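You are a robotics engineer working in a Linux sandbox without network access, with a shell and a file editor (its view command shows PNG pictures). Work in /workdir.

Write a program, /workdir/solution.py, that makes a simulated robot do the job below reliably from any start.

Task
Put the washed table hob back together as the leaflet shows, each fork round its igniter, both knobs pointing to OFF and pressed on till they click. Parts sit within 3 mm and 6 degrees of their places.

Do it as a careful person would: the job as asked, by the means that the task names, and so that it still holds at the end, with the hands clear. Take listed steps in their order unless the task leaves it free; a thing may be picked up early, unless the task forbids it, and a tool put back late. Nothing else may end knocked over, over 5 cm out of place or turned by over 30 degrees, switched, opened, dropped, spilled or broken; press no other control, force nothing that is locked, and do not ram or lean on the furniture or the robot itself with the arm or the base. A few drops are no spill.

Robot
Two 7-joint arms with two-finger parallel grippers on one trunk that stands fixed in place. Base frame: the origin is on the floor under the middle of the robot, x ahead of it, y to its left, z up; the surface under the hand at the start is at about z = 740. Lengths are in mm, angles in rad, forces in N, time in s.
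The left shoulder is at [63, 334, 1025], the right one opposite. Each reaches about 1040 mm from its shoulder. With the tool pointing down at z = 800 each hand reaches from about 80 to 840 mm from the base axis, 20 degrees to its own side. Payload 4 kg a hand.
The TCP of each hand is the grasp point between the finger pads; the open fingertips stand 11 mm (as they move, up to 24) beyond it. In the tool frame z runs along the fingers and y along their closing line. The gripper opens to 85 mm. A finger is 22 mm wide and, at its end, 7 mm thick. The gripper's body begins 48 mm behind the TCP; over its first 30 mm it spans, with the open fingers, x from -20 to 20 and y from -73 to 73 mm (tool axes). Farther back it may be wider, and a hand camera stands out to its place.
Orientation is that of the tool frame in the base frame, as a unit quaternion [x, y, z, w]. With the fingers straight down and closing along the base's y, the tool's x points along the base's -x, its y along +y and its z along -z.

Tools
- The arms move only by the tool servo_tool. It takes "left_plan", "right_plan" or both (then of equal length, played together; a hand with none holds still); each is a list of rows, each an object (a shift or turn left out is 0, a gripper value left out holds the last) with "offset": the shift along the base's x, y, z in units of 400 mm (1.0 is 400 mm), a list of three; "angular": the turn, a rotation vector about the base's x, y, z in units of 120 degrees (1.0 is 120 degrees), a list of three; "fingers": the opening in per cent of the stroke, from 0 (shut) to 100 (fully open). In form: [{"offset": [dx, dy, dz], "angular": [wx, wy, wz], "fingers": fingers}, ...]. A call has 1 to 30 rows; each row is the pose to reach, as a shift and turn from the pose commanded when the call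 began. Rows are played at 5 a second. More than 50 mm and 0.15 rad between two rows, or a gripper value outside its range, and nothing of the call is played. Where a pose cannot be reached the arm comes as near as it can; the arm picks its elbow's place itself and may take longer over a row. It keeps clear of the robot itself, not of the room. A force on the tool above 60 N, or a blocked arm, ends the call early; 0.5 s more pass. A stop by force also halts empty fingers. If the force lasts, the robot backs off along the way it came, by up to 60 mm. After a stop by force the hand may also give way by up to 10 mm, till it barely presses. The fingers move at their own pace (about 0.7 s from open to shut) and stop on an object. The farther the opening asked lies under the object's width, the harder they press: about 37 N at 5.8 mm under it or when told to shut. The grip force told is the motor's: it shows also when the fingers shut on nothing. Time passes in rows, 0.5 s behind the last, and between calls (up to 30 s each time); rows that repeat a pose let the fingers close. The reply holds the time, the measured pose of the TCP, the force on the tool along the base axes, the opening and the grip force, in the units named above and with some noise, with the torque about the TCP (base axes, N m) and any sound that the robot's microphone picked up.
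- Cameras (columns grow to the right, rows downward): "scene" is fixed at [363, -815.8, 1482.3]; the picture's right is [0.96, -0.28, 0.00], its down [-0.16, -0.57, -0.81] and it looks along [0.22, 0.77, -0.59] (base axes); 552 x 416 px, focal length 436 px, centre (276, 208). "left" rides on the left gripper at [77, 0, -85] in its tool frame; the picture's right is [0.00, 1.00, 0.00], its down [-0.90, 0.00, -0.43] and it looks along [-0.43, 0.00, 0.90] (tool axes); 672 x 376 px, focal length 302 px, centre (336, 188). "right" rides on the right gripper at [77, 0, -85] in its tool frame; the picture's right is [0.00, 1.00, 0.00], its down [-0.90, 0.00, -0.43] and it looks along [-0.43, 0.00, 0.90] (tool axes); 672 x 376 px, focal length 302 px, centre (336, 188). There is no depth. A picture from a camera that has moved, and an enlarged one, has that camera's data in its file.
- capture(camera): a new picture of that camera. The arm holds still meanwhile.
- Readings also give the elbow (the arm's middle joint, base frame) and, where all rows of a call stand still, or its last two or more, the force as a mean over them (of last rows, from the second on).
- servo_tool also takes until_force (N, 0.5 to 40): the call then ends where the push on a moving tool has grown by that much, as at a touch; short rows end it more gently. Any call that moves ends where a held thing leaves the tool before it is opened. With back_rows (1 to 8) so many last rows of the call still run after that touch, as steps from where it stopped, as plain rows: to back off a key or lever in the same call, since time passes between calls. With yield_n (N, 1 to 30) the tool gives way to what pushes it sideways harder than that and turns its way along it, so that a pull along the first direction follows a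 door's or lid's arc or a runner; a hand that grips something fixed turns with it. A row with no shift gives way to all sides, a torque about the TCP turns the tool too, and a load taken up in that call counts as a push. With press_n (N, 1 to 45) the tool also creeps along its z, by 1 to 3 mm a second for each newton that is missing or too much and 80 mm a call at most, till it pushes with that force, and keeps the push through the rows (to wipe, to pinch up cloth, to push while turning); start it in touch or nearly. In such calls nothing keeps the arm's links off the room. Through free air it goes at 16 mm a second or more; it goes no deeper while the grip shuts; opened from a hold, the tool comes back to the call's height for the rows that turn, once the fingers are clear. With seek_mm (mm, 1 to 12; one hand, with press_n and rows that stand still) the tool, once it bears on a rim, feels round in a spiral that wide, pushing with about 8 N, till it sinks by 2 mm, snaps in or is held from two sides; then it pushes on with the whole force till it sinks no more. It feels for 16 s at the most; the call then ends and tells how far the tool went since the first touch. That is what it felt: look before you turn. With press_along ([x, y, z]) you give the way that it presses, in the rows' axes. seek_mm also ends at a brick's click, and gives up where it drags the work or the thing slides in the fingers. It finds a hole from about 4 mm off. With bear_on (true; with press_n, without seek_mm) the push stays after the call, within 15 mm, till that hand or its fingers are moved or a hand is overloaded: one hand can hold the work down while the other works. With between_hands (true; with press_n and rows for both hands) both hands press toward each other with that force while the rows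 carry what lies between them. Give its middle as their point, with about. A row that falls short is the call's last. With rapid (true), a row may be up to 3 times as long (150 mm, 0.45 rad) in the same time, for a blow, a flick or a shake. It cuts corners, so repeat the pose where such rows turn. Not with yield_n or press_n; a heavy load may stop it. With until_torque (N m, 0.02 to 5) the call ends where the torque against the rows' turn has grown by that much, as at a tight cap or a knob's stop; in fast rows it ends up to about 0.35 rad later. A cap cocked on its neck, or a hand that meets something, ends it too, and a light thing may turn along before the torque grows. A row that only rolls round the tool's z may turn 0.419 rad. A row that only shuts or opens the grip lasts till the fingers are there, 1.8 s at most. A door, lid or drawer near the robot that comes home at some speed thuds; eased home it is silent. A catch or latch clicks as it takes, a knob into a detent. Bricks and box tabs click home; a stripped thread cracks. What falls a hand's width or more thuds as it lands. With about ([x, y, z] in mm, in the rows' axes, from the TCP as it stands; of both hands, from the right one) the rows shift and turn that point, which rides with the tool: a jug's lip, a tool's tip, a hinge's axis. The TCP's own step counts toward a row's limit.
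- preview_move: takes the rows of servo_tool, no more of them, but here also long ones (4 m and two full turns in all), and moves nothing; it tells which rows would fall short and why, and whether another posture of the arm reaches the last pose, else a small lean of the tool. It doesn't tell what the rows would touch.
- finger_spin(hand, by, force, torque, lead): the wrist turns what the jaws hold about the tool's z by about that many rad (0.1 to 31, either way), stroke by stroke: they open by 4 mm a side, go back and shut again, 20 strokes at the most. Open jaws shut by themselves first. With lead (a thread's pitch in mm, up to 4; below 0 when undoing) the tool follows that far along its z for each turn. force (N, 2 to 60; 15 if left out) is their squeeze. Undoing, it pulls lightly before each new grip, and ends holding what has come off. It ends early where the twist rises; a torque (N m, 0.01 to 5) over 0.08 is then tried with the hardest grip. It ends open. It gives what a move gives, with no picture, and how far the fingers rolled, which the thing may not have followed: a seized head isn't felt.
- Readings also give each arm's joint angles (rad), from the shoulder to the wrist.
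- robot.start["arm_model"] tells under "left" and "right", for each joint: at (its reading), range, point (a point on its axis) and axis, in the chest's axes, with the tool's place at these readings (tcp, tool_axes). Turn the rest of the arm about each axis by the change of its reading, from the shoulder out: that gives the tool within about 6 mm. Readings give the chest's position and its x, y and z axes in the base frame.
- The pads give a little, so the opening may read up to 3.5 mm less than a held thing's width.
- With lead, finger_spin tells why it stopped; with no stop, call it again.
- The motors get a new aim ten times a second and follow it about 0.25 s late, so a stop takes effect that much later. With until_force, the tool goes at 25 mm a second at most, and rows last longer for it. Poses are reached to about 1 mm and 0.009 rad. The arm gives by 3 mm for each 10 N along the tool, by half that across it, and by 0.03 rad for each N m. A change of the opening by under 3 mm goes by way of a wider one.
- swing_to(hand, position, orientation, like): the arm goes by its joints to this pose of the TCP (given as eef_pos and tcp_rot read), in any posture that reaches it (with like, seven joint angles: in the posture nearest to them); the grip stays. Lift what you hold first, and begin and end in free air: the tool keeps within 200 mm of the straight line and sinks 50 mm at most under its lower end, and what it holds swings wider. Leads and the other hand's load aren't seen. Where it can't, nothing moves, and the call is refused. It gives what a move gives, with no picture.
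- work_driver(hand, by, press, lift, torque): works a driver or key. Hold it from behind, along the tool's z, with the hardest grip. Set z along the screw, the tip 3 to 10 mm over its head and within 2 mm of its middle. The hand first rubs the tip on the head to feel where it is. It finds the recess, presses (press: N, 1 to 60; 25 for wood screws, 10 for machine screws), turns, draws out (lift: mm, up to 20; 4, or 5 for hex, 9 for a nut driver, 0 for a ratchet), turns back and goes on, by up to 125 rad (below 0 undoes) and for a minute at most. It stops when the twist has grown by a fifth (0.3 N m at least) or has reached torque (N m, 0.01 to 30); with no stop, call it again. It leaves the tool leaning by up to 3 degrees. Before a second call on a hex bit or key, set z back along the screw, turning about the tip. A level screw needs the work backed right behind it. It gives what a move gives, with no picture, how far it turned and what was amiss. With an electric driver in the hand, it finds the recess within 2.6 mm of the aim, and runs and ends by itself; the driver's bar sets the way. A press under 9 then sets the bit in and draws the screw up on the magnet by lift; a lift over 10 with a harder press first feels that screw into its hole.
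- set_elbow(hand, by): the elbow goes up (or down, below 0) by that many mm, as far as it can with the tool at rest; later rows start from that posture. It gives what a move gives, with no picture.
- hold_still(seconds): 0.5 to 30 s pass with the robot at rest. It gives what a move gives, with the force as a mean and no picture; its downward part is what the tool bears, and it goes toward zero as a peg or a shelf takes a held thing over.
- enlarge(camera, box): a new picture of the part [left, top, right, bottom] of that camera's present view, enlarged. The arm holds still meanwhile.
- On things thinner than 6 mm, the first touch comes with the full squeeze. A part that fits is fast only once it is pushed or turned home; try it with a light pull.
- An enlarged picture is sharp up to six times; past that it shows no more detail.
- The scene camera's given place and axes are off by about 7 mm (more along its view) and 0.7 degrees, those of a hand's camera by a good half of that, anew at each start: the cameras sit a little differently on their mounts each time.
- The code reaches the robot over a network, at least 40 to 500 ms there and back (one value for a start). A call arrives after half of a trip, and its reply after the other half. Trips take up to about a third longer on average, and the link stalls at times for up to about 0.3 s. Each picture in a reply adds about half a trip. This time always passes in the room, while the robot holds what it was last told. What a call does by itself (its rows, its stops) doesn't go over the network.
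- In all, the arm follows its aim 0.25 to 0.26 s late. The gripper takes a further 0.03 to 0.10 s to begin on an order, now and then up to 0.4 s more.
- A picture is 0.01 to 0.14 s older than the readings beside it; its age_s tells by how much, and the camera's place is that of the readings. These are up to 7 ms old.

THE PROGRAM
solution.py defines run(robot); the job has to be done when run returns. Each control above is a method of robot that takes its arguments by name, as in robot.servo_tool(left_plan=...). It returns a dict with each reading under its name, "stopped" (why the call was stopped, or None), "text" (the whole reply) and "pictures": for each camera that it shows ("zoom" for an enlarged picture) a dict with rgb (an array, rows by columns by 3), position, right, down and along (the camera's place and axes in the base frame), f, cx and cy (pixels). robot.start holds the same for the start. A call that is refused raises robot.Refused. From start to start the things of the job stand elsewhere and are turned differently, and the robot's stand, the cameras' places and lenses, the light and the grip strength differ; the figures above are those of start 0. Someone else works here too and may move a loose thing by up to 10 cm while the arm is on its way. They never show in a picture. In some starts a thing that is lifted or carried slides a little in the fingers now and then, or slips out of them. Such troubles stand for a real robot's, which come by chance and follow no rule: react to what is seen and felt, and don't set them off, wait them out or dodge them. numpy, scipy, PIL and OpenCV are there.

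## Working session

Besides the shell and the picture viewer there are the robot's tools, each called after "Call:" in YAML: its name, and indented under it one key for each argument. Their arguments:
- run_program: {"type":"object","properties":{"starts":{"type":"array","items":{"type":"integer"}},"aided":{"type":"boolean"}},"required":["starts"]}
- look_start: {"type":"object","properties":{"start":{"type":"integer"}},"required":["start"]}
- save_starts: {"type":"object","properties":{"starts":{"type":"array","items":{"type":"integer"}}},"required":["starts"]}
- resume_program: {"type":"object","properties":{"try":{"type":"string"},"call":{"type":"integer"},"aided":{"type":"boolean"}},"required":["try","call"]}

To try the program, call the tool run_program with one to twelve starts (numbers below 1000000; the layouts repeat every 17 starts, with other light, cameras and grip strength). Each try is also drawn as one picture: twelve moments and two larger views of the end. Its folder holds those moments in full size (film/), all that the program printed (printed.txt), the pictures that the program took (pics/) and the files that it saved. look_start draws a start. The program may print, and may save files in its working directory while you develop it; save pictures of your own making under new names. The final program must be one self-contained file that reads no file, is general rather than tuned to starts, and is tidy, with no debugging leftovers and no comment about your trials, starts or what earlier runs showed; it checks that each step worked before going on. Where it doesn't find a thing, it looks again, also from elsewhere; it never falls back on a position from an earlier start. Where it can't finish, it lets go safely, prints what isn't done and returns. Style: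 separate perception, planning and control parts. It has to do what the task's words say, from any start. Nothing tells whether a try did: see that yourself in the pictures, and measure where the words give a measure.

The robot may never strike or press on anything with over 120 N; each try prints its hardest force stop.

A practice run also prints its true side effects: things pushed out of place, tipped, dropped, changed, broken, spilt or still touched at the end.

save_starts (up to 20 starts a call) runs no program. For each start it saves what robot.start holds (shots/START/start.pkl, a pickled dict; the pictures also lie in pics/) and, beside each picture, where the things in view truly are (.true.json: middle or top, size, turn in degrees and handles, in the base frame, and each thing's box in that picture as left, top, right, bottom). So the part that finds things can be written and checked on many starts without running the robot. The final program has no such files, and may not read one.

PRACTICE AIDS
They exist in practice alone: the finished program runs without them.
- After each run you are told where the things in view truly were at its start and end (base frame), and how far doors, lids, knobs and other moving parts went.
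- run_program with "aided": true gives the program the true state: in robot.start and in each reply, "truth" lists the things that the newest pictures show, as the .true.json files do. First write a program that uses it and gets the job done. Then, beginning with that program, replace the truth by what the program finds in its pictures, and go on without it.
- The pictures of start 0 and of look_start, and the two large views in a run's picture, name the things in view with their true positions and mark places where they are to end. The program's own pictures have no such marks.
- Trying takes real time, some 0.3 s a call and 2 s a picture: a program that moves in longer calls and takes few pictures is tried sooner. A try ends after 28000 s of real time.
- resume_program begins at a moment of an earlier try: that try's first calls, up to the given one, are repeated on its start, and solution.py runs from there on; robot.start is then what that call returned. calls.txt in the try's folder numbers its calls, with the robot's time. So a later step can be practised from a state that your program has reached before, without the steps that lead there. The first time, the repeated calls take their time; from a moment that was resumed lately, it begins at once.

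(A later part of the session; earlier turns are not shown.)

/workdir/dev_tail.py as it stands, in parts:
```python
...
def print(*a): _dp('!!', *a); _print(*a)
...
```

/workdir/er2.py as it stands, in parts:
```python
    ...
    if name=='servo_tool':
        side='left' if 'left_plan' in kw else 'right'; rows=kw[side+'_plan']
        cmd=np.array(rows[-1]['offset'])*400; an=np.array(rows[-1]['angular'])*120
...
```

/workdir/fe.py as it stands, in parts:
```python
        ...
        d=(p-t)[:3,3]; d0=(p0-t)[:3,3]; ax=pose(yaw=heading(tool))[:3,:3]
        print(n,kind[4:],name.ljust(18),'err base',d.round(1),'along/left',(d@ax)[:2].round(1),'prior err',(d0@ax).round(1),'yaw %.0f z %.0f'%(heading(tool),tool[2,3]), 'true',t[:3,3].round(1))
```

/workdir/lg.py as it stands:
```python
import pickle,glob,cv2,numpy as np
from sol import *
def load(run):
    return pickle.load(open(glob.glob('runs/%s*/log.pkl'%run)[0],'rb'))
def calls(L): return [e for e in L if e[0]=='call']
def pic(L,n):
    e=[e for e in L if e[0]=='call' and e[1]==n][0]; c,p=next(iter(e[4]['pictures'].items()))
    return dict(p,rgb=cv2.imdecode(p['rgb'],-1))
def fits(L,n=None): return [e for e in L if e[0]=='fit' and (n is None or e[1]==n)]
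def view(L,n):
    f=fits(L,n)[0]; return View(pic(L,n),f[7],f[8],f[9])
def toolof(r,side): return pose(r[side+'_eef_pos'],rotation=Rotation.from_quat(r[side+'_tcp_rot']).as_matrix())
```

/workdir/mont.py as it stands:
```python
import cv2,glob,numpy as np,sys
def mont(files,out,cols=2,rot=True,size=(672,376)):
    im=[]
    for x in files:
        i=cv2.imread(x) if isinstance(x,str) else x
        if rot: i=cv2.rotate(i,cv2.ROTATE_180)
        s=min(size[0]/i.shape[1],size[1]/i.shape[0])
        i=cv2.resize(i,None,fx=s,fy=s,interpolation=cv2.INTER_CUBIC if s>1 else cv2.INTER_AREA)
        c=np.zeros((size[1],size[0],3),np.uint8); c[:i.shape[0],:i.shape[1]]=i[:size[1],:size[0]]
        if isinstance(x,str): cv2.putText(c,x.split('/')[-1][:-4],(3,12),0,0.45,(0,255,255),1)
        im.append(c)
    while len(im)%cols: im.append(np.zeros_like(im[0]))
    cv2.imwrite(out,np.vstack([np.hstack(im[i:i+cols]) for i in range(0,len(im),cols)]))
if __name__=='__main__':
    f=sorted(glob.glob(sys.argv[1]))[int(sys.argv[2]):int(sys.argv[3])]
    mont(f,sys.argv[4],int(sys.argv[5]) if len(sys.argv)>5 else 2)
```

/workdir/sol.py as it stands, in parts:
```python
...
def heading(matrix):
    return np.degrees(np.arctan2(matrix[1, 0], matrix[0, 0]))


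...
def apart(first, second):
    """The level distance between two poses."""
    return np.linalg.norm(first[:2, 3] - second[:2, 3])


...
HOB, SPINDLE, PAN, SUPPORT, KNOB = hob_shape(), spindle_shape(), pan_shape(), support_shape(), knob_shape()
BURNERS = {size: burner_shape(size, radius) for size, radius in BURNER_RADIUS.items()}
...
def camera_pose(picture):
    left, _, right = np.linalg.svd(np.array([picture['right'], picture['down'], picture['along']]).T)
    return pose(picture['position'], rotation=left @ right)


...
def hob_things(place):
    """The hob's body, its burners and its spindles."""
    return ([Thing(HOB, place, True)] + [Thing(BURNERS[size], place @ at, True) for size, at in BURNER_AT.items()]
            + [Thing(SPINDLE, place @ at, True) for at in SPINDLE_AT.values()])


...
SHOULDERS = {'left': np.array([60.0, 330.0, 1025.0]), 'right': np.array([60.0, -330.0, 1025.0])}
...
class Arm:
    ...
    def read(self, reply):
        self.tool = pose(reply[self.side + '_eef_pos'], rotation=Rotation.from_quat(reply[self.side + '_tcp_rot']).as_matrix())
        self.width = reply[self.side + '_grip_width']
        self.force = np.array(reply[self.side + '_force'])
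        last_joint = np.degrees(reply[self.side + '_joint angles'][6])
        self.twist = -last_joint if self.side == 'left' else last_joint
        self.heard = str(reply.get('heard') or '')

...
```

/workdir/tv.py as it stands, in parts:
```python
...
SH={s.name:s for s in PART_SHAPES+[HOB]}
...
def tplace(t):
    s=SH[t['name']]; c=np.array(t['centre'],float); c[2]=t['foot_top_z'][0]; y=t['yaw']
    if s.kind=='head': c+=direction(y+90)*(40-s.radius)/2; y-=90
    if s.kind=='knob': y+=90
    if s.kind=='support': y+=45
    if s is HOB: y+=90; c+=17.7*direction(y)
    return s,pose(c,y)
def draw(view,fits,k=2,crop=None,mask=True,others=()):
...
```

```bash
cd /workdir && cat > mt2.py <<'E'
from lg import *
import sys
from tv import tplace,SH
np.set_printoptions(suppress=True)
MP=np.array([76.83,0,-85.0])
for run in sys.argv[1:]:
    L=load(run); last=dict(L[0][1]); B={s:[] for s in SHOULDERS}; side={}; C={e[1]:e[4] for e in calls(L)}; tool={}
    for e in calls(L):
        _,n,name,kw,r=e
        if name=='capture':
            s=kw['camera']; side[n]=s; t=toolof(last,s); tool[n]=t; B[s].append((camera_pose(r['pictures'][s])-t)[:3,3]-t[:3,:3]@MP)
        last.update(r)
    E={s:[] for s in B};H={s:[] for s in B}
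    for f in fits(L):
        _,n,kind,name,p0,p,score,tl,w,corr,oth=f
        c=[tplace(t)[1] for t in C[n]['truth'] if t['name']==name]
        if c and kind!='refine' and score>0.5:
            t=min(c,key=lambda q:apart(p,q))
            if apart(t,p)<5:
                (E if kind=='fit_lying' else H)[side[n]].append((p-t)[:3,3])
    for s in B:
        if E[s]: print(run,s,'b',np.median(B[s],0).round(2),'mean err',np.mean(E[s],0).round(2),'sd',np.std(E[s],0).round(2),len(E[s]),'held',np.mean(H[s],0).round(2) if H[s] else '')
E
python3 mt2.py 018_start3 017_start6 018_start1 018_start0 018_start12
```

```text
018_start3 left b [ 0.15  1.07 -0.42] mean err [-0.11  1.1   0.05] sd [0.41 0.33 0.32] 38 held [ 0.   1.1 -0.1]
018_start3 right b [ 0.13 -0.41  0.9 ] mean err [ 0.1  -0.11  0.  ] sd [0.21 0.19 0.  ] 5 held [-0.11 -0.36  1.49]
017_start6 left b [ 0.26 -1.14 -0.26] mean err [ 0.25 -1.06  0.  ] sd [0.4  0.15 0.  ] 17 held [ 0.19 -1.21  0.03]
017_start6 right b [-0.    0.41  0.93] mean err [-0.07  0.02 -0.  ] sd [0.37 0.21 0.  ] 14 held [-0.39  0.45  0.34]
018_start1 left b [-0.67 -0.41 -0.26] mean err [-1.03  0.2   0.  ] sd [0. 0. 0.] 1 held [-0.47  0.19  0.48]
018_start1 right b [0.34 0.13 0.81] mean err [ 0.35 -0.19  0.  ] sd [0.2  0.16 0.  ] 3 held [-0.29  0.46  0.33]
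018_start0 left b [-0.74  0.67 -0.33] mean err [-0.74  0.61 -0.  ] sd [0.57 0.45 0.  ] 35 held [-1.31  0.6  -0.57]
018_start0 right b [ 0.31 -0.29  0.99] mean err [ 0.09 -0.54  0.  ] sd [0.33 0.24 0.  ] 6 held [ 0.38 -0.95  1.22]
018_start12 left b [ 1.21  0.39 -0.31] mean err [ 1.16 -0.06  0.  ] sd [0.19 0.21 0.  ] 8 held 
```

```bash
cd /workdir && cat > tr.py <<'E'
from lg import *
import sys
from tv import tplace
np.set_printoptions(suppress=True)
L=load(sys.argv[1]); lo,hi=int(sys.argv[2]),int(sys.argv[3]); key=sys.argv[4]; last=dict(L[0][1]); side='left'
for e in calls(L):
    _,n,name,kw,r=e; last.update(r)
    if 'left_plan' in kw: side='left'
    if 'right_plan' in kw: side='right'
    if lo<=n<=hi:
        t=toolof(last,side); T=sorted([x for x in r.get('truth') or [] if key in x['name']],key=lambda x:np.linalg.norm(np.array(x['centre'])-t[:3,3]))[:1]
        print(n,name[:3],side[0],t[:3,3].round(1),'yaw %.0f'%heading(t),'w',last[side+'_grip_width'],'F',last[side+'_force'],[(tplace(x)[1][:3,3].round(1),x['yaw'],x['tilt'],x['foot_top_z'][1]) for x in T],{k:v for k,v in kw.items() if 'plan' not in k and k!='camera'},(r['stopped'] or '')[:70].replace('stopped in row','R'),r.get('heard') or '')
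E
python3 tr.py 018_start1 48 80 'drip' | sed -n '7,15p'; python3 tr.py 018_start1 65 80 'large burner'; python3 -c "
from lg import *
from tv import tplace
L=load('018_start1'); h=[t for t in L[0][1]['truth'] if t['name']=='table hob'][0]; print([t.place[:3,3].round(1) for t in hob_things(tplace(h)[1])])"
```

```text
54 ser l [691.8  82.  855.9] yaw -23 w 36.2 F [0.3, 0.6, -0.4] [(array([714., 135., 831.]), -52.0, 0, 842.0)] {}  
55 cap l [691.8  82.  855.9] yaw -23 w 36.2 F [0.3, 0.6, -0.4] [(array([714., 135., 831.]), -52.0, 0, 842.0)] {}  
56 ser l [691.5  79.6 829.3] yaw -23 w 36.2 F [-0.7, 0.1, -1.9] [(array([714., 133., 805.]), -52.0, 0, 816.0)] {}  
57 ser l [690.8  80.  830.9] yaw -23 w 36.2 F [1.1, -0.4, -1.4] [(array([713., 133., 805.]), -52.0, 1, 818.0)] {}  
58 ser l [691.2  81.  829.2] yaw -23 w 36.2 F [0.2, -0.2, -0.8] [(array([714., 134., 804.]), -52.0, 1, 816.0)] {}  
59 ser l [690.5  80.4 819.8] yaw -23 w 36.2 F [-0.6, -0.4, -0.3] [(array([713., 134., 794.]), -52.0, 1, 808.0)] {'until_force': 5} R 5 (left hand): the force on the tool changed by as much 
60 ser l [690.8  80.8 820. ] yaw -23 w 45.2 F [-0.1, -0.5, -0.7] [(array([713., 134., 789.]), -51.0, 2, 807.0)] {}  
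61 ser l [691.4  81.4 864. ] yaw -23 w 45.2 F [0.7, -0.3, 0.2] [(array([713., 134., 789.]), -51.0, 2, 807.0)] {}  
62 cap l [691.4  81.4 864. ] yaw -23 w 45.2 F [0.7, -0.3, 0.2] [(array([713., 134., 789.]), -51.0, 2, 807.0)] {}  
65 cap r [388.8 259.1 825.4] yaw 63 w 76.6 F [0.7, -0.6, 0.1] [(array([389.5, 259.1, 740. ]), 153.0, 0, 763.0)] {}  
66 ser r [390.1 258.6 789.6] yaw 63 w 76.6 F [0.4, -0.3, 0.3] [(array([389.5, 259.1, 740. ]), 153.0, 0, 763.0)] {}  
67 ser r [390.1 260.2 765.8] yaw 63 w 76.6 F [0.8, 0.6, 0.5] [(array([389.5, 259.1, 740. ]), 153.0, 0, 763.0)] {'until_force': 3.5}  
68 ser r [390.2 260.2 766.1] yaw 63 w 57.8 F [-0.4, 0.0, 0.1] [(array([389.5, 259.1, 740. ]), 153.0, 0, 763.0)] {}  
69 ser r [390.4 260.  786.5] yaw 63 w 57.8 F [-0.9, -0.3, -0.5] [(array([389.5, 259.1, 760. ]), 153.0, 0, 783.0)] {}  
70 ser r [660.2 -62.7 857.9] yaw -9 w 57.8 F [0.0, -0.8, -1.0] [(array([659.5, -62.6, 832. ]), 86.0, 0, 855.0)] {}  
71 cap r [660.2 -62.7 857.9] yaw -9 w 57.8 F [0.0, -0.8, -1.0] [(array([659.5, -62.6, 832. ]), 86.0, 0, 855.0)] {}  
72 ser r [686.4 -68.7 838.7] yaw -8 w 57.8 F [0.3, -0.2, -0.2] [(array([685.5, -68.6, 812. ]), 86.0, 0, 836.0)] {}  
73 ser r [686.4 -65.2 837.8] yaw -8 w 57.8 F [0.4, 0.2, -1.1] [(array([685.5, -65.6, 812. ]), 86.0, 0, 835.0)] {}  
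74 ser r [686.7 -66.7 837.7] yaw -8 w 57.8 F [0.4, 0.0, -0.4] [(array([685.5, -66.6, 811. ]), 86.0, 1, 835.0)] {}  
75 ser r [686.5 -66.2 828.5] yaw -8 w 57.8 F [-0.5, 0.0, 0.7] [(array([685.5, -65.8, 796. ]), 88.0, 13, 836.0)] {'until_force': 7} R 4 (right hand): the force on the tool changed by as muc 
76 ser r [683.6 -67.9 827.8] yaw -8 w 57.8 F [1.1, 0.1, 1.4] [(array([682.5, -67.8, 796. ]), 88.0, 14, 835.0)] {'press_n': 7, 'seek_mm': 4, 'press_along': [0, 0, -1]} R 3 (right hand): it sank and bears again, or is held fro 
77 ser r [683.6 -67.9 827.7] yaw -8 w 70.6 F [-0.1, -0.3, 0.3] [(array([682.5, -67.9, 795. ]), 89.0, 14, 835.0)] {}  
78 ser r [684.2 -67.4 884.8] yaw -8 w 70.6 F [-0.2, -0.7, -0.4] [(array([682.5, -67.9, 795. ]), 89.0, 14, 835.0)] {}  
79 cap r [684.2 -67.4 884.8] yaw -8 w 70.6 F [-0.2, -0.7, -0.4] [(array([682.5, -67.9, 795. ]), 89.0, 14, 835.0)] {}  
80 ser r [683.3 -68.6 883.4] yaw -6 w 76.9 F [-0.6, 0.7, 0.0] [(array([682.5, -67.9, 795. ]), 89.0, 14, 835.0)] {}  
[array([700.5,  33.5, 740. ]), array([686.3, -67.5, 790. ]), array([714.7, 134.5, 790. ]), array([813.7, -22.8, 790. ]), array([824.9,  56.4, 790. ])]
```

```bash
cd /workdir && cat > sf.py <<'E'
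from lg import *
from tv import draw,SH
import mont,sys
SH.update({s.name:s for s in [*BURNERS.values(),SPINDLE]})
ims=[]
for a in sys.argv[2:]:
    run,n=a.split(':'); L=load(run); n=int(n); v=view(L,n); F=[f for f in fits(L,n) if f[2]!='refine']
    ims.append(draw(v,[(SH[f[3]],f[5]) for f in F],3,crop=25,mask=False))
mont.mont(ims,'v/a.png',int(sys.argv[1]),True,(640,520))
E
python3 sf.py 2 018_start1:71 018_start3:99 017_start6:71 017_start6:85
```

```text
(no output)
```

View /workdir/v/a.png

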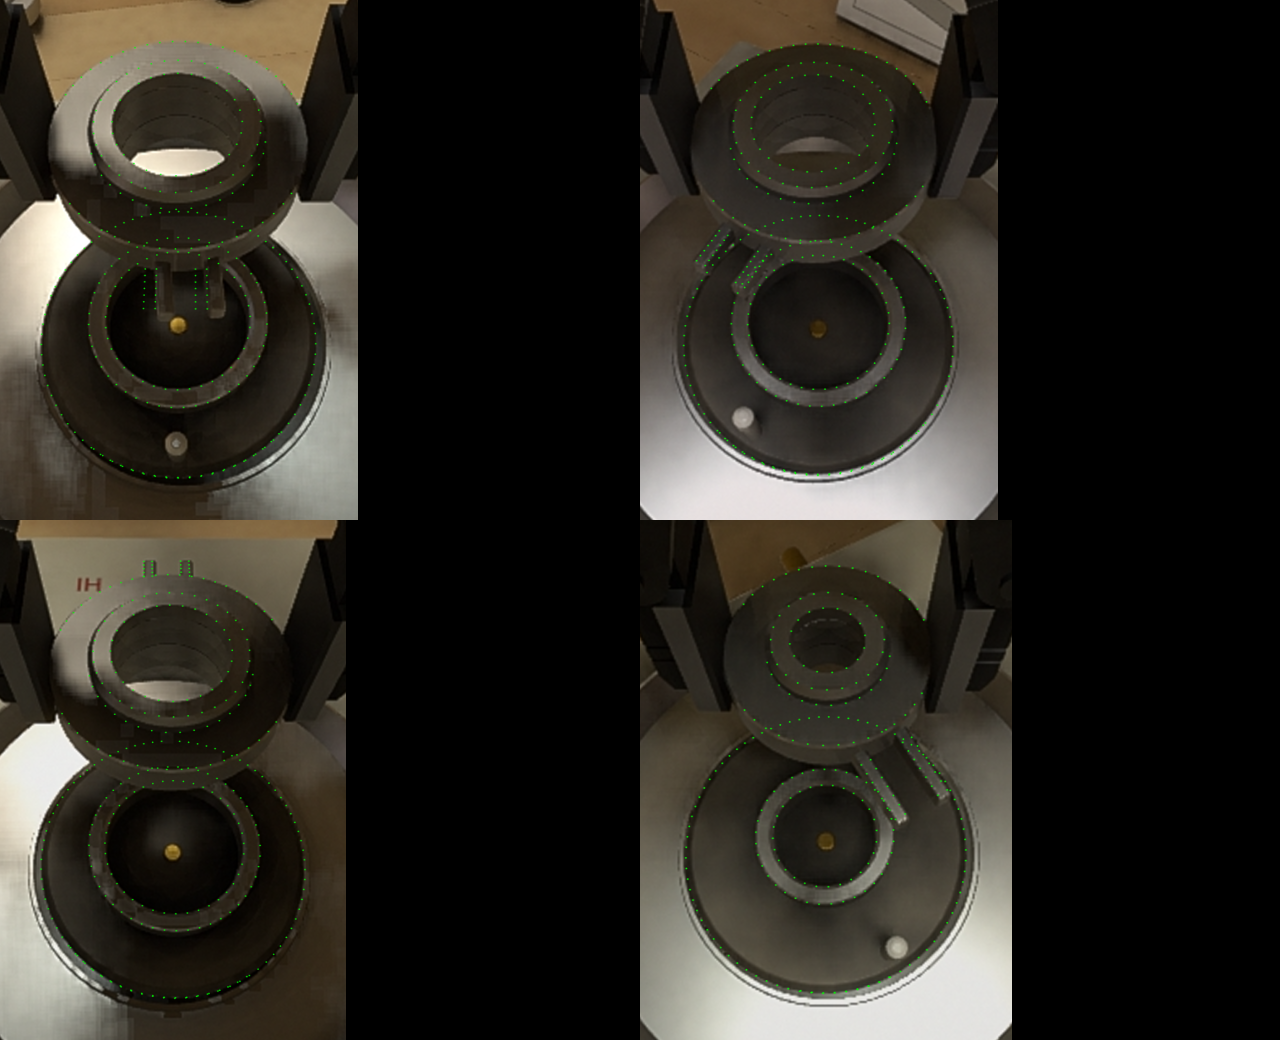

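```bash
cd /workdir && echo s3; python3 tr.py 018_start3 37 44 drip; echo s12; python3 tr.py 018_start12 33 42 drip; echo s0; grep -n -B6 -A3 '!! drip' runs/018_start0/dev.txt | cut -c1-150
```

```text
s3
37 cap l [526.1 556.4 811.8] yaw 30 w 46.5 F [-0.3, -0.2, -0.5] [(array([497., 605., 740.]), 104.0, 0, 750.0)] {}  
38 ser l [526.7 555.7 781. ] yaw 30 w 46.5 F [0.0, -0.2, 1.0] [(array([497., 605., 740.]), 104.0, 0, 750.0)] {}  
39 ser l [525.9 555.8 763.4] yaw 30 w 46.5 F [0.1, -0.4, 0.4] [(array([497., 605., 740.]), 104.0, 0, 750.0)] {'until_force': 3.5} R 6 (left hand): the force on the tool changed by as much 
40 ser l [526.5 556.3 764.7] yaw 30 w 35.9 F [0.3, -0.3, 2.9] [(array([498., 607., 740.]), 104.0, 0, 751.0)] {}  
41 ser l [525.8 555.7 783.6] yaw 30 w 32.3 F [1.0, -0.1, 1.3] [(array([493., 603., 736.]), 110.0, 9, 776.0)] {}  
42 ser l [525.9 555.9 783.1] yaw 30 w 42.1 F [-0.2, 0.1, 0.2] [(array([493., 602., 740.]), 110.0, 0, 751.0)] {}  
43 ser l [525.6 556.6 828.4] yaw 30 w 42.1 F [0.8, -0.9, 0.3] [(array([493., 602., 740.]), 110.0, 0, 751.0)] {}  
44 ser l [495.8 541.8 961.3] yaw 26 w 85.2 F [-0.1, -0.5, 1.3] [(array([493., 602., 740.]), 110.0, 0, 751.0)] {}  
s12
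33 cap l [418.5 572.7 810.9] yaw 30 w 46.3 F [0.3, 0.7, 0.4] [(array([448., 525., 740.]), 17.0, 0, 750.0)] {}  
34 ser l [419.8 576.4 780.6] yaw 30 w 46.3 F [-0.4, 0.3, 0.5] [(array([448., 525., 740.]), 17.0, 0, 750.0)] {}  
35 ser l [420.5 575.  780.9] yaw 30 w 46.3 F [0.1, -0.6, 0.0] [(array([448., 525., 740.]), 17.0, 0, 750.0)] {}  
36 ser l [420.1 573.7 763.6] yaw 30 w 46.3 F [-0.2, -0.4, 0.4] [(array([448., 525., 740.]), 17.0, 0, 750.0)] {'until_force': 3.5} R 6 (left hand): the force on the tool changed by as much 
37 ser l [420.2 574.2 764.6] yaw 30 w 35.1 F [0.6, -0.3, 3.0] [(array([449., 525., 740.]), 18.0, 0, 751.0)] {}  
38 ser l [420.6 573.8 784.9] yaw 30 w 35.1 F [0.5, -0.2, -0.9] [(array([449., 524., 759.]), 18.0, 0, 771.0)] {}  
39 ser l [729.1 223.7 855.2] yaw -8 w 0.2 F [-0.1, -0.4, 1.1] [(array([719., 169., 790.]), -17.0, 0, 800.0)] {} R 19 (left hand): the held thing left the tool; the comma 
40 ser l [729.2 223.8 855.4] yaw -8 w 10.0 F [0.2, 0.6, 0.3] [(array([719., 169., 790.]), -17.0, 0, 800.0)] {}  
41 ser l [728.6 222.8 899.9] yaw -8 w 10.0 F [-0.9, -0.3, 0.8] [(array([719., 169., 790.]), -17.0, 0, 800.0)] {}  
42 ser l [696.2 230.6 960.8] yaw -9 w 85.3 F [0.1, 0.4, -1.0] [(array([719., 169., 790.]), -17.0, 0, 800.0)] {}  
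s0
1-54s calib right [ 2.1 -0.9 -5.7] [ 0.47  0.02 -0.25] (743.3 139.9 740.0 h-2.4 t0.0)
2-81s calib left [ 0.2 -4.  -5.4] [-0.11 -0.2   0.06] (744.9 140.3 740.0 h-4.1 t0.0)
3-   #33 fit_lying drip pan          q0.05 c0.89 d[1.3 11.4 0.0] r[0.0 0.0 0.0] (565.0 591.1 740.0 h0.0 t0.0)
4-   #35 search drip pan (610.6 519.7 740.0 h-0.0 t0.0)
5-   #37 fit_lying drip pan          q1.17 c0.86 d[-0.2 0.1 0.0] r[0.0 0.0 0.0] (610.3 519.7 740.0 h0.0 t0.0)
6-94s drip pan left last=True cost 2.1 lean -0 from az25 d589 tw-10 to az-3 d668 tw29
7:!! drip pan: the fingers are 5.9 mm apart instead of 36.5; looking again
8-   #46 search drip pan (615.1 506.1 740.0 h0.0 t0.0)
9-   #48 fit_lying drip pan          q1.17 c0.86 d[0.1 -0.3 0.0] r[0.0 0.0 0.0] (615.2 505.7 740.0 h0.0 t0.0)
10-112s drip pan left last=True cost 2.1 lean -0 from az23 d573 tw7 to az-3 d668 tw29
```

```bash
cd /workdir && python3 tr.py 018_start0 37 56 drip; python3 - <<'E'
from lg import *
# pan grips: widths and tool z at closing
for run in ['017_start6','018_start0','018_start1','018_start3','018_start12']:
    L=load(run); C=calls(L)
    for i,e in enumerate(C):
        kw,r=e[3],e[4]
        for s in SHOULDERS:
            p=kw.get(s+'_plan')
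            if p and p[0].get('fingers')==0 and 30<r[s+'_grip_width']<40:
                print(run,e[1],s,'z',C[i-1][4][s+'_eef_pos'][2],r[s+'_eef_pos'][2],'w',r[s+'_grip_width'],C[i+1][4][s+'_grip_width'],C[i+2][4][s+'_grip_width'],'gf',r[s+'_gripper_force'],'F',r[s+'_force'],C[i+1][4][s+'_force'])
E
```

```text
37 cap l [595.4 576.4 810.2] yaw 15 w 46.5 F [-0.1, 0.3, 0.6] [(array([611., 519., 740.]), -157.0, 0, 750.0)] {}  
38 ser l [597.1 575.4 782. ] yaw 15 w 46.5 F [0.1, 1.3, -0.4] [(array([611., 519., 740.]), -157.0, 0, 750.0)] {}  
39 ser l [595.7 576.5 781.2] yaw 15 w 46.5 F [0.0, -0.4, -0.1] [(array([611., 519., 740.]), -157.0, 0, 750.0)] {}  
40 ser l [593.7 575.1 763.2] yaw 15 w 46.5 F [-0.4, -0.1, 1.9] [(array([611., 519., 740.]), -157.0, 0, 750.0)] {'until_force': 3.5} R 6 (left hand): the force on the tool changed by as much 
41 ser l [594.2 575.1 764.8] yaw 15 w 36.5 F [0.7, 0.3, 2.3] [(array([611., 519., 740.]), -158.0, 0, 751.0)] {}  
42 ser l [594.  574.2 784.2] yaw 15 w 5.9 F [-0.8, 0.7, 1.8] [(array([616., 506., 738.]), -155.0, 6, 767.0)] {}  
43 ser l [594.1 573.9 783.5] yaw 15 w 14.6 F [-0.3, 0.4, -0.2] [(array([616., 505., 740.]), -155.0, 0, 751.0)] {}  
44 ser l [592.9 573.1 828.7] yaw 15 w 14.6 F [-1.0, 0.5, -0.7] [(array([616., 505., 740.]), -155.0, 0, 751.0)] {}  
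45 ser l [563.2 562.1 960.5] yaw 24 w 85.1 F [-0.3, -0.2, 0.0] [(array([616., 505., 740.]), -155.0, 0, 751.0)] {}  
46 cap l [563.2 562.1 960.5] yaw 24 w 85.1 F [-0.3, -0.2, 0.0] [(array([616., 505., 740.]), -155.0, 0, 751.0)] {}  
47 ser l [587.5 554.5 808.6] yaw 30 w 46.4 F [-0.2, -0.3, -0.1] [(array([616., 505., 740.]), -155.0, 0, 751.0)] {}  
48 cap l [587.5 554.5 808.6] yaw 30 w 46.4 F [-0.2, -0.3, -0.1] [(array([616., 505., 740.]), -155.0, 0, 751.0)] {}  
49 ser l [586.5 556.6 781.4] yaw 30 w 46.4 F [-0.2, 0.9, -0.9] [(array([616., 505., 740.]), -155.0, 0, 751.0)] {}  
50 ser l [584.1 556.8 763.2] yaw 30 w 46.4 F [-0.2, 0.4, 0.1] [(array([616., 505., 740.]), -155.0, 0, 751.0)] {'until_force': 3.5} R 6 (left hand): the force on the tool changed by as much 
51 ser l [584.4 556.7 764.2] yaw 30 w 36.1 F [0.0, -1.0, 2.9] [(array([615., 507., 740.]), -155.0, 0, 751.0)] {}  
52 ser l [584.2 557.3 783.2] yaw 30 w 36.1 F [-0.5, -0.6, -0.9] [(array([614., 507., 758.]), -156.0, 0, 769.0)] {}  
53 ser l [724.5 293.5 855.8] yaw 26 w 36.1 F [-0.4, -0.2, -1.1] [(array([751., 242., 830.]), -159.0, 0, 842.0)] {}  
54 cap l [724.5 293.5 855.8] yaw 26 w 36.1 F [-0.4, -0.2, -1.1] [(array([751., 242., 831.]), -159.0, 0, 842.0)] {}  
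55 ser l [726.6 293.1 829.6] yaw 26 w 36.1 F [-0.5, -0.2, -1.6] [(array([753., 241., 804.]), -160.0, 1, 817.0)] {}  
56 ser l [725.  294.6 829.6] yaw 26 w 36.1 F [0.4, -0.2, -1.2] [(array([751., 243., 804.]), -160.0, 1, 817.0)] {}  
017_start6 36 left z 763.5 764.6 w 35.8 35.8 35.8 gf 29.0 F [0.5, 0.1, 1.9] [-0.1, 0.4, -1.7]
017_start6 52 left z 763.4 764.6 w 36.4 35.9 35.9 gf 28.3 F [0.4, 0.6, 2.0] [0.9, -0.6, -0.9]
018_start0 41 left z 763.2 764.8 w 36.5 5.9 14.6 gf 37.0 F [0.7, 0.3, 2.3] [-0.8, 0.7, 1.8]
018_start0 51 left z 763.2 764.2 w 36.1 36.1 36.1 gf 36.9 F [0.0, -1.0, 2.9] [-0.5, -0.6, -0.9]
018_start0 67 left z 763.1 764.3 w 36.2 36.2 36.2 gf 35.8 F [-0.6, 0.4, 5.1] [0.0, -0.4, -0.9]
018_start1 37 right z 763.5 764.5 w 36.7 36.7 36.7 gf 24.9 F [0.3, 0.1, 2.5] [0.1, 1.1, -0.7]
018_start1 52 left z 763.4 764.5 w 36.2 36.2 36.2 gf 24.9 F [1.2, 0.7, 2.0] [0.1, 0.1, -0.9]
018_start3 40 left z 763.4 764.7 w 35.9 32.3 42.1 gf 35.0 F [0.3, -0.3, 2.9] [1.0, -0.1, 1.3]
018_start3 50 left z 763.3 764.5 w 35.2 35.2 35.2 gf 35.8 F [0.6, -0.3, 2.6] [0.4, 0.9, -0.9]
018_start3 65 right z 763.5 764.8 w 34.7 34.7 34.7 gf 35.6 F [-0.2, 1.2, 2.2] [1.0, 0.4, -1.7]
018_start3 81 left z 763.5 764.4 w 36.2 36.2 36.2 gf 35.9 F [-2.1, -1.0, 1.9] [0.7, -0.3, -2.2]
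018_start12 37 left z 763.6 764.6 w 35.1 35.1 0.2 gf 23.4 F [0.6, -0.3, 3.0] [0.5, -0.2, -0.9]
```

```bash
cd /workdir && for d in runs/00* runs/01[0-5]*; do echo "== $d $(wc -l < $d/printed.txt)"; done | tr '\n' ' '; ls *.py; grep -l -i 'rim' runs/*/solution.py | tr '\n' ' '
```

```text
== runs/002_start1  == runs/003_start0 27 == runs/004_start0 24 == runs/005_start0 31 == runs/006_start0 106 == runs/007_start6 109 == runs/008_start6 85 == runs/009_start1 48 == runs/010_start3 16 == runs/010_start6 16 == runs/011_start6 22 == runs/012_start6 21 == runs/013_start1 17 == runs/014_start1 40 == runs/015_start6 22 base.py
cal.py
dev_tail.py
dims.py
er.py
er2.py
ev.py
fe.py
geo.py
geo2.py
geo3.py
geo4.py
head.py
kin.py
lg.py
mont.py
mt.py
mt2.py
sf.py
sol.py
solution.py
sv.py
t1.py
t10.py
t11.py
t12.py
t2.py
t3.py
t4.py
t5.py
t6.py
t7.py
t8.py
t9.py
tp.py
tr.py
tv.py
zv.py
runs/009_start1/solution.py runs/012_start6/solution.py bash: runs/002_start1/printed.txt: No such file or directory
```

```bash
cd /workdir && for d in 009_start1 012_start6 013_start1 015_start6; do echo "== $d"; sed -n '/^def run/,$p' runs/$d/solution.py | cut -c1-220 | head -40; cut -c1-170 runs/$d/printed.txt | head -22; done
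```

```text
== 009_start1
def run(robot):
    L=Arm(robot,'right'); O=Arm(robot,'left')
    T=robot.start['truth']
    def pan(r): return min([t for t in r['truth'] if t['name']=='drip pan'],key=lambda t:t['centre'][1])
    c=np.array(pan(robot.start)['centre'][:2])
    L.move([c[0],c[1],950],0,0,quiet=True)
    O.move([450,300,1020],0,0,quiet=True)
    def still(tag,s=1.0):
        r=L.upd(robot.hold_still(seconds=s)); t=pan(r); print(tag,'p',L.p,'F',L.F,'T',r['right_torque'],'w',L.w,r['right_gripper_force']); return r
    def fine(p,yaw,lean=0):
        L.move(p,yaw,lean,hold=1,quiet=True); L.move(p,yaw,lean,hold=1,quiet=True)
    def see():
        t=pan(robot.capture(camera='right')); print('   TRUTH',t['centre'],t['tilt'],t['foot_top_z']); return np.array(t['centre'][:2])
    for name,r0,wopen,wshut in (('annulus full',59.6,48,0),('annulus soft',59.6,48,32.5),('rim',73,22,0),('annulus full',59.6,48,0)):
        print('==',name)
        xy=c+r0*e(180)
        L.move([*xy,830],90,0,f=wopen,quiet=True)
        fine([*xy,778],90)
        L.move([*xy,740+ext(wopen)-3],90,0,until_force=3,quiet=True)
        still('before'); L.grip(wshut); still('gripped'); z=L.p[2]
        L.move([*xy,z+15],step=10,quiet=True); still('lift15'); see()
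        L.move([*xy,z+40],step=10,quiet=True); still('lift40',3); see()
        L.move([*xy,z+100],step=40,quiet=True); still('lift100',5); see()
        L.move([*xy,z+25],step=40,quiet=True)
        L.move([*xy,z-2],until_force=4,quiet=True); L.grip(wopen); L.move([*xy,880],quiet=True); c=see()
== annulus full
before p [ 413.1 -302.4  761.2] F [ 0.5 -0.4  0. ] T [0.01, 0.01, 0.01] w 48.3 0.8
grip 36.1 24.8 [-0.6 -0.6  2.2]
gripped p [ 413.1 -301.8  763.1] F [-0.7  0.   7.6] T [-0.02, 0.08, 0.06] w 36.1 24.7
lift15 p [ 412.4 -302.5  776.9] F [-1.2 -0.4 -1.2] T [0.0, 0.04, -0.01] w 36.1 25.0
   TRUTH [471.0, -303.0, 759.0] 0 [754.0, 765.0]
lift40 p [ 413.8 -303.7  802.1] F [-0.3 -0.3 -0.5] T [0.0, 0.07, 0.0] w 36.1 25.0
   TRUTH [473.0, -305.0, 784.0] 0 [779.0, 790.0]
lift100 p [ 413.7 -304.5  862.8] F [ 0.  -0.2 -0.1] T [-0.02, 0.03, -0.01] w 36.1 24.6
   TRUTH [473.0, -305.0, 845.0] 0 [839.0, 851.0]
grip 48.0 0.0 [0.5 0.  0.7]
   TRUTH [472.0, -303.0, 745.0] 0 [740.0, 750.0]
== annulus soft
before p [ 413.2 -303.4  761.4] F [-0.7  0.2  0.7] T [-0.02, -0.04, -0.01] w 48.0 0.4
grip 36.1 8.7 [-1.   1.   5.1]
gripped p [ 413.9 -303.2  762.9] F [-0.2  1.1  5.4] T [0.0, 0.08, 0.09] w 36.1 7.9
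lift15 p [ 411.4 -302.7  775.1] F [ 0.3 -1.5 -1.4] T [0.01, 0.01, 0.01] w 36.1 9.1
   TRUTH [471.0, -304.0, 757.0] 0 [752.0, 763.0]
lift40 p [ 412.5 -303.4  801.7] F [-0.4 -1.2 -0.2] T [0.04, -0.01, -0.01] w 32.7 0.0
   TRUTH [470.0, -304.0, 745.0] 0 [740.0, 751.0]
lift100 p [ 412.  -304.1  862.8] F [-1.  -0.4 -0.3] T [0.02, -0.02, 0.01] w 32.7 0.1
   TRUTH [470.0, -304.0, 745.0] 0 [740.0, 751.0]
== 012_start6
def run(robot):
    L=Arm(robot,'left'); O=Arm(robot,'right')
    def pan(r): return max([t for t in r['truth'] if t['name']=='drip pan'],key=lambda t:t['centre'][1])
    t=pan(robot.start)
    L.move([*t['centre'][:2],950],60,0,quiet=True)
    def trial(tag,phi,roll,rt,zt,wopen,wheld):
        nonlocal t
        c=np.array(t['centre'][:2]); yaw=phi-90; R=ori(yaw,0,roll); zax=R.apply([0,0,1])
        tip=np.r_[c+rt*e(phi),740+zt]; p=tip-zax*ext(wopen)
        mv=lambda p,**k:L.move(p,yaw,0,roll,quiet=True,**k)
        mv(p+[0,0,40],f=wopen); mv(p-zax*10,hold=1); mv(p-zax*10,hold=1)
        mv(p+zax*6,until_force=3); d=(L.p-p)@zax; y0=t['yaw']
        r=L.upd(robot.servo_tool(left_plan=[dict(fingers=0)]*4)); w0=L.w; F=L.F; q=L.p
        mv(q+[0,0,30],step=10); t=pan(robot.capture(camera='left'))
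        print(tag,'rel',round((phi-y0)%360),'touch %.1f'%d,'w',w0,L.w,'F',F,'tilt',t['tilt'],'z',t['centre'][2],'shift',np.array(t['centre'][:2])-c)
        mv(q-[0,0,2],until_force=3); L.upd(robot.servo_tool(left_plan=[dict(fingers=wopen/.85)]*3)); mv(L.p-zax*15); mv(L.p+[0,0,40])
        t=pan(robot.capture(camera='left'))
    for phi in range(140,170,4): trial('annulus',phi,0,59.6,0,46,35)
    for phi in range(140,170,6): trial('annulus+4',phi,4,59.6,2,46,35)
    for phi in range(170,194,6): trial('rim37',phi,-37,75.2,6.8,9,2)
    for phi in range(170,194,6): trial('rim25',phi,-25,74.3,5,10,2)
annulus rel 231 touch 0.1 w 0.2 0.2 F [0.  0.5 4.9] tilt 0 z 745.0 shift [-12. -67.]
annulus rel 235 touch 0.0 w 34.7 34.7 F [ 0.7 -0.5  6.8] tilt 0 z 773.0 shift [-1.  0.]
annulus rel 239 touch 0.1 w 35.1 35.1 F [ 0.9 -0.1  3.5] tilt 1 z 773.0 shift [-2. -1.]
annulus rel 243 touch 0.0 w 35.9 35.9 F [0.  0.5 3. ] tilt 0 z 773.0 shift [-1.  0.]
annulus rel 248 touch -0.1 w 36.5 36.5 F [ 0.4 -0.6  2.7] tilt 0 z 773.0 shift [-1. -1.]
annulus rel 252 touch 0.0 w 36.2 32.7 F [-1.2  0.4  4.3] tilt 15 z 764.0 shift [-2.  2.]
annulus rel 256 touch 0.0 w 35.3 35.3 F [ 1.4 -0.1  3.4] tilt 0 z 773.0 shift [0. 1.]
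annulus rel 259 touch -0.1 w 34.5 34.5 F [-0.7  1.3  5. ] tilt 0 z 773.0 shift [-1.  1.]
annulus+4 rel 231 touch 0.5 w 36.3 36.3 F [-0.2  1.6  2.9] tilt 1 z 773.0 shift [0. 1.]
annulus+4 rel 236 touch 0.1 w 34.8 34.8 F [-0.9 -0.5  6.3] tilt 1 z 774.0 shift [-1.  1.]
annulus+4 rel 242 touch 0.1 w 36.5 36.5 F [0.1 0.2 2.4] tilt 1 z 773.0 shift [0. 0.]
annulus+4 rel 248 touch 0.0 w 36.9 36.9 F [-0.2  0.1  3. ] tilt 0 z 773.0 shift [0. 0.]
annulus+4 rel 254 touch 0.1 w 35.9 35.9 F [ 0.3 -0.3  4.9] tilt 1 z 775.0 shift [0. 0.]
rim37 rel 260 touch 1.9 w 2.4 2.8 F [ 0.  -0.2  2.5] tilt 10 z 762.0 shift [-4.  2.]
rim37 rel 265 touch -20.3 w 0.0 0.0 F [ 0.  -0.2 -0.1] tilt 0 z 745.0 shift [0. 0.]
rim37 rel 271 touch -48.7 w 0.2 0.2 F [-0.3  0.4 -0.2] tilt 0 z 745.0 shift [0. 0.]
rim37 rel 277 touch -81.7 w 0.0 0.0 F [0.  1.1 0.3] tilt 0 z 745.0 shift [0. 0.]
rim25 rel 259 touch 0.9 w 3.0 2.4 F [2.  0.  1.4] tilt 12 z 759.0 shift [-4.  0.]
rim25 rel 265 touch 0.9 w 4.5 3.7 F [-0.9  0.2  3.3] tilt 11 z 760.0 shift [-4.  3.]
rim25 rel 269 touch 0.5 w 5.1 4.5 F [-0.5  0.4  0.3] tilt 11 z 762.0 shift [-4.  0.]
rim25 rel 275 touch 1.3 w 4.1 3.7 F [0.8 1.  3. ] tilt 11 z 760.0 shift [-3. -3.]
== 013_start1
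def run(robot):
    L=Arm(robot,'right')
    def pan(r): return min([t for t in r['truth'] if t['name']=='drip pan'],key=lambda t:t['centre'][1])
    t=pan(robot.start)
    L.move([*t['centre'][:2],950],90,0,quiet=True)
    def trial(tag,phi,roll,lean,rt,zt,wopen):
        nonlocal t
        c=np.array(t['centre'][:2]); yaw=phi-90; R=ori(yaw,lean,roll); zax=R.apply([0,0,1])
        tip=np.r_[c+rt*e(phi),740+zt]; p=tip-zax*ext(wopen)
        if lean: p=p+8*np.r_[e(yaw),0]
        mv=lambda p,**k:L.move(p,yaw,lean,roll,quiet=True,**k)
        mv(p+[0,0,25],f=wopen,hold=1); mv(p+[0,0,13],hold=1)
        mv(p-[0,0,5],until_force=3); d=(p-L.p)[2]; y0=t['yaw']
        r=L.upd(robot.servo_tool(left_plan=None,right_plan=[dict(fingers=0)]*4) if 0 else robot.servo_tool(right_plan=[dict(fingers=0)]*4)); w0=L.w; F=L.F; q=L.p
        mv(q+[0,0,20],step=10); w1=L.w
        if abs(w1-w0)<1 and w1>20:
            rows=[dict(offset=list(np.array(o)/400)) for o in ([0,0,35],[40,0,35],[80,0,35],[40,0,35],[0,40,35],[0,0,35],[0,0,0])]
            L.upd(robot.servo_tool(right_plan=rows))
        w2=L.w
        mv(q-[0,0,2],until_force=3); L.upd(robot.servo_tool(right_plan=[dict(fingers=wopen/.85)]*3)); mv(L.p+[0,0,40])
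        t=pan(robot.capture(camera='right'))
        print(tag,'ph %.0f'%((phi-y0)%22.5),'touch %.1f'%d,'w',w0,w1,w2,'Fz',F[2],'shift',np.array(t['centre'][:2])-c)
    for phi in range(170,194,2): trial('r4',phi,4,0,59.6,2,46)
    for phi in range(170,194,2): trial('r7',phi,7,0,59.6,3.6,46)
    for phi in range(170,194,3): trial('r0',phi,0,0,59.6,0,46)
    for phi in range(170,194,3): trial('r4 l10',phi,4,10,59.6,4,46)
Traceback (most recent call last):
  File "solution.py", line 70, in run
    for phi in range(170,194,2): trial('r4',phi,4,0,59.6,2,46)
                                 ~~~~~^^^^^^^^^^^^^^^^^^^^^^^^
  File "solution.py", line 65, in trial
    L.upd(robot.servo_tool(right_plan=rows))
          ~~~~~~~~~~~~~~~~^^^^^^^^^^^^^^^^^
Refused: row 5 steps farther than a row can; nothing moved
== 015_start6
def run(robot):
    L=Arm(robot,'left')
    O=np.array([651.5,92.6]); hy=-93.6
    H=lambda u,v:O+u*e(hy)+v*e(hy+90)
    S=H(-40,-120); yaw=hy-90
    def see():
        r=robot.capture(camera='left'); print([(t['centre'],t['yaw'],t['tilt'],t['foot_top_z']) for t in r['truth'] if t['name']=='hob knob'][:1])
    def extra(r): print('   ',{k:v for k,v in r.items() if not k.startswith(('left','right','chest')) and k not in('text','truth','pictures')}, L.p, L.F, L.w)
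    L.move([*S,848],yaw,0,hold=1); L.move([*S,848],yaw,0,hold=1); see(); print(S)
    for f in (3,3,3,5,5,5,10):
        r=L.move([*L.p[:2],820],yaw,0,until_force=f,quiet=True); extra(r)
        r=L.upd(robot.hold_still(seconds=0.6)); extra(r)
    see()
    L.grip(30); L.move(L.p+[0,0,60]); see()
    L.zoom([*S,800],80)
left -> [534.2 140.1 848. ] -184 0 err [-0.8 -0.2 -0.3] -0.3 0.1 q [-0.03  0.81 -0.72  1.54  0.6   1.02  2.35] w 12.2 F [ 0.2  0.1 -0.2] 
left -> [534.2 140.1 848. ] -184 0 err [-0.2 -0.1  0.1] -0.2 -0.0 q [-0.04  0.81 -0.72  1.54  0.59  1.02  2.36] w 12.2 F [ 0.   0.9 -0.5] 
[([535.0, 140.0, 820.0], -94.0, 0, [806.0, 834.0])]
[534.24841337 140.05593148]
    {'stopped': "stopped in row 1 (left hand): the force on the tool changed by as much as was asked; the commanded pose now lies on the row's line, as far along as the t
    {'stopped': None, 'clock': 180.8} [534.2 140.2 845.5] [-0.1  0.2  1.2] 12.2
    {'stopped': "stopped in row 1 (left hand): the force on the tool changed by as much as was asked; the commanded pose now lies on the row's line, as far along as the t
    {'stopped': None, 'clock': 183.0} [534.2 140.2 845.6] [ 0.   0.1 -0.5] 12.2
    {'stopped': "stopped in row 1 (left hand): the force on the tool changed by as much as was asked; the commanded pose now lies on the row's line, as far along as the t
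    {'stopped': None, 'clock': 185.3} [534.2 140.3 845.5] [-0.8  0.2  0.2] 12.2
    {'stopped': "stopped in row 1 (left hand): the force on the tool changed by as much as was asked; the commanded pose now lies on the row's line, as far along as the t
    {'stopped': None, 'clock': 187.6} [534.1 140.3 845.4] [-0.3  0.6  0.1] 12.2
    {'stopped': "stopped in row 1 (left hand): the force on the tool changed by as much as was asked; the commanded pose now lies on the row's line, as far along as the t
    {'stopped': None, 'clock': 189.9} [534.1 140.3 845.4] [0.  0.6 0.6] 12.2
    {'stopped': "stopped in row 1 (left hand): the force on the tool changed by as much as was asked; the commanded pose now lies on the row's line, as far along as the t
    {'stopped': None, 'clock': 192.3} [534.  140.4 845.3] [-1.3 -0.2 -0.5] 12.2
    {'stopped': "stopped in row 1 (left hand): the force on the tool changed by as much as was asked; the commanded pose now lies on the row's line, as far along as the t
    {'stopped': None, 'clock': 195.1} [533.5 140.8 834.8] [-3.   0.3  1.7] 12.2
[([534.0, 141.0, 806.0], -93.0, 0, [792.0, 821.0])]
grip 30.2 0.1 [0.5 0.2 0. ]
left -> [534.4 140.7 894.9] -183 0 err [-0.5 -0.2  0.5] 0.0 -0.1 q [-0.05  0.74 -0.76  1.49  0.55  1.12  2.39] w 30.2 F [-0.4 -0.4 -0.3] 
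[([534.0, 141.0, 806.0], -93.0, 0, [792.0, 820.0])]
```

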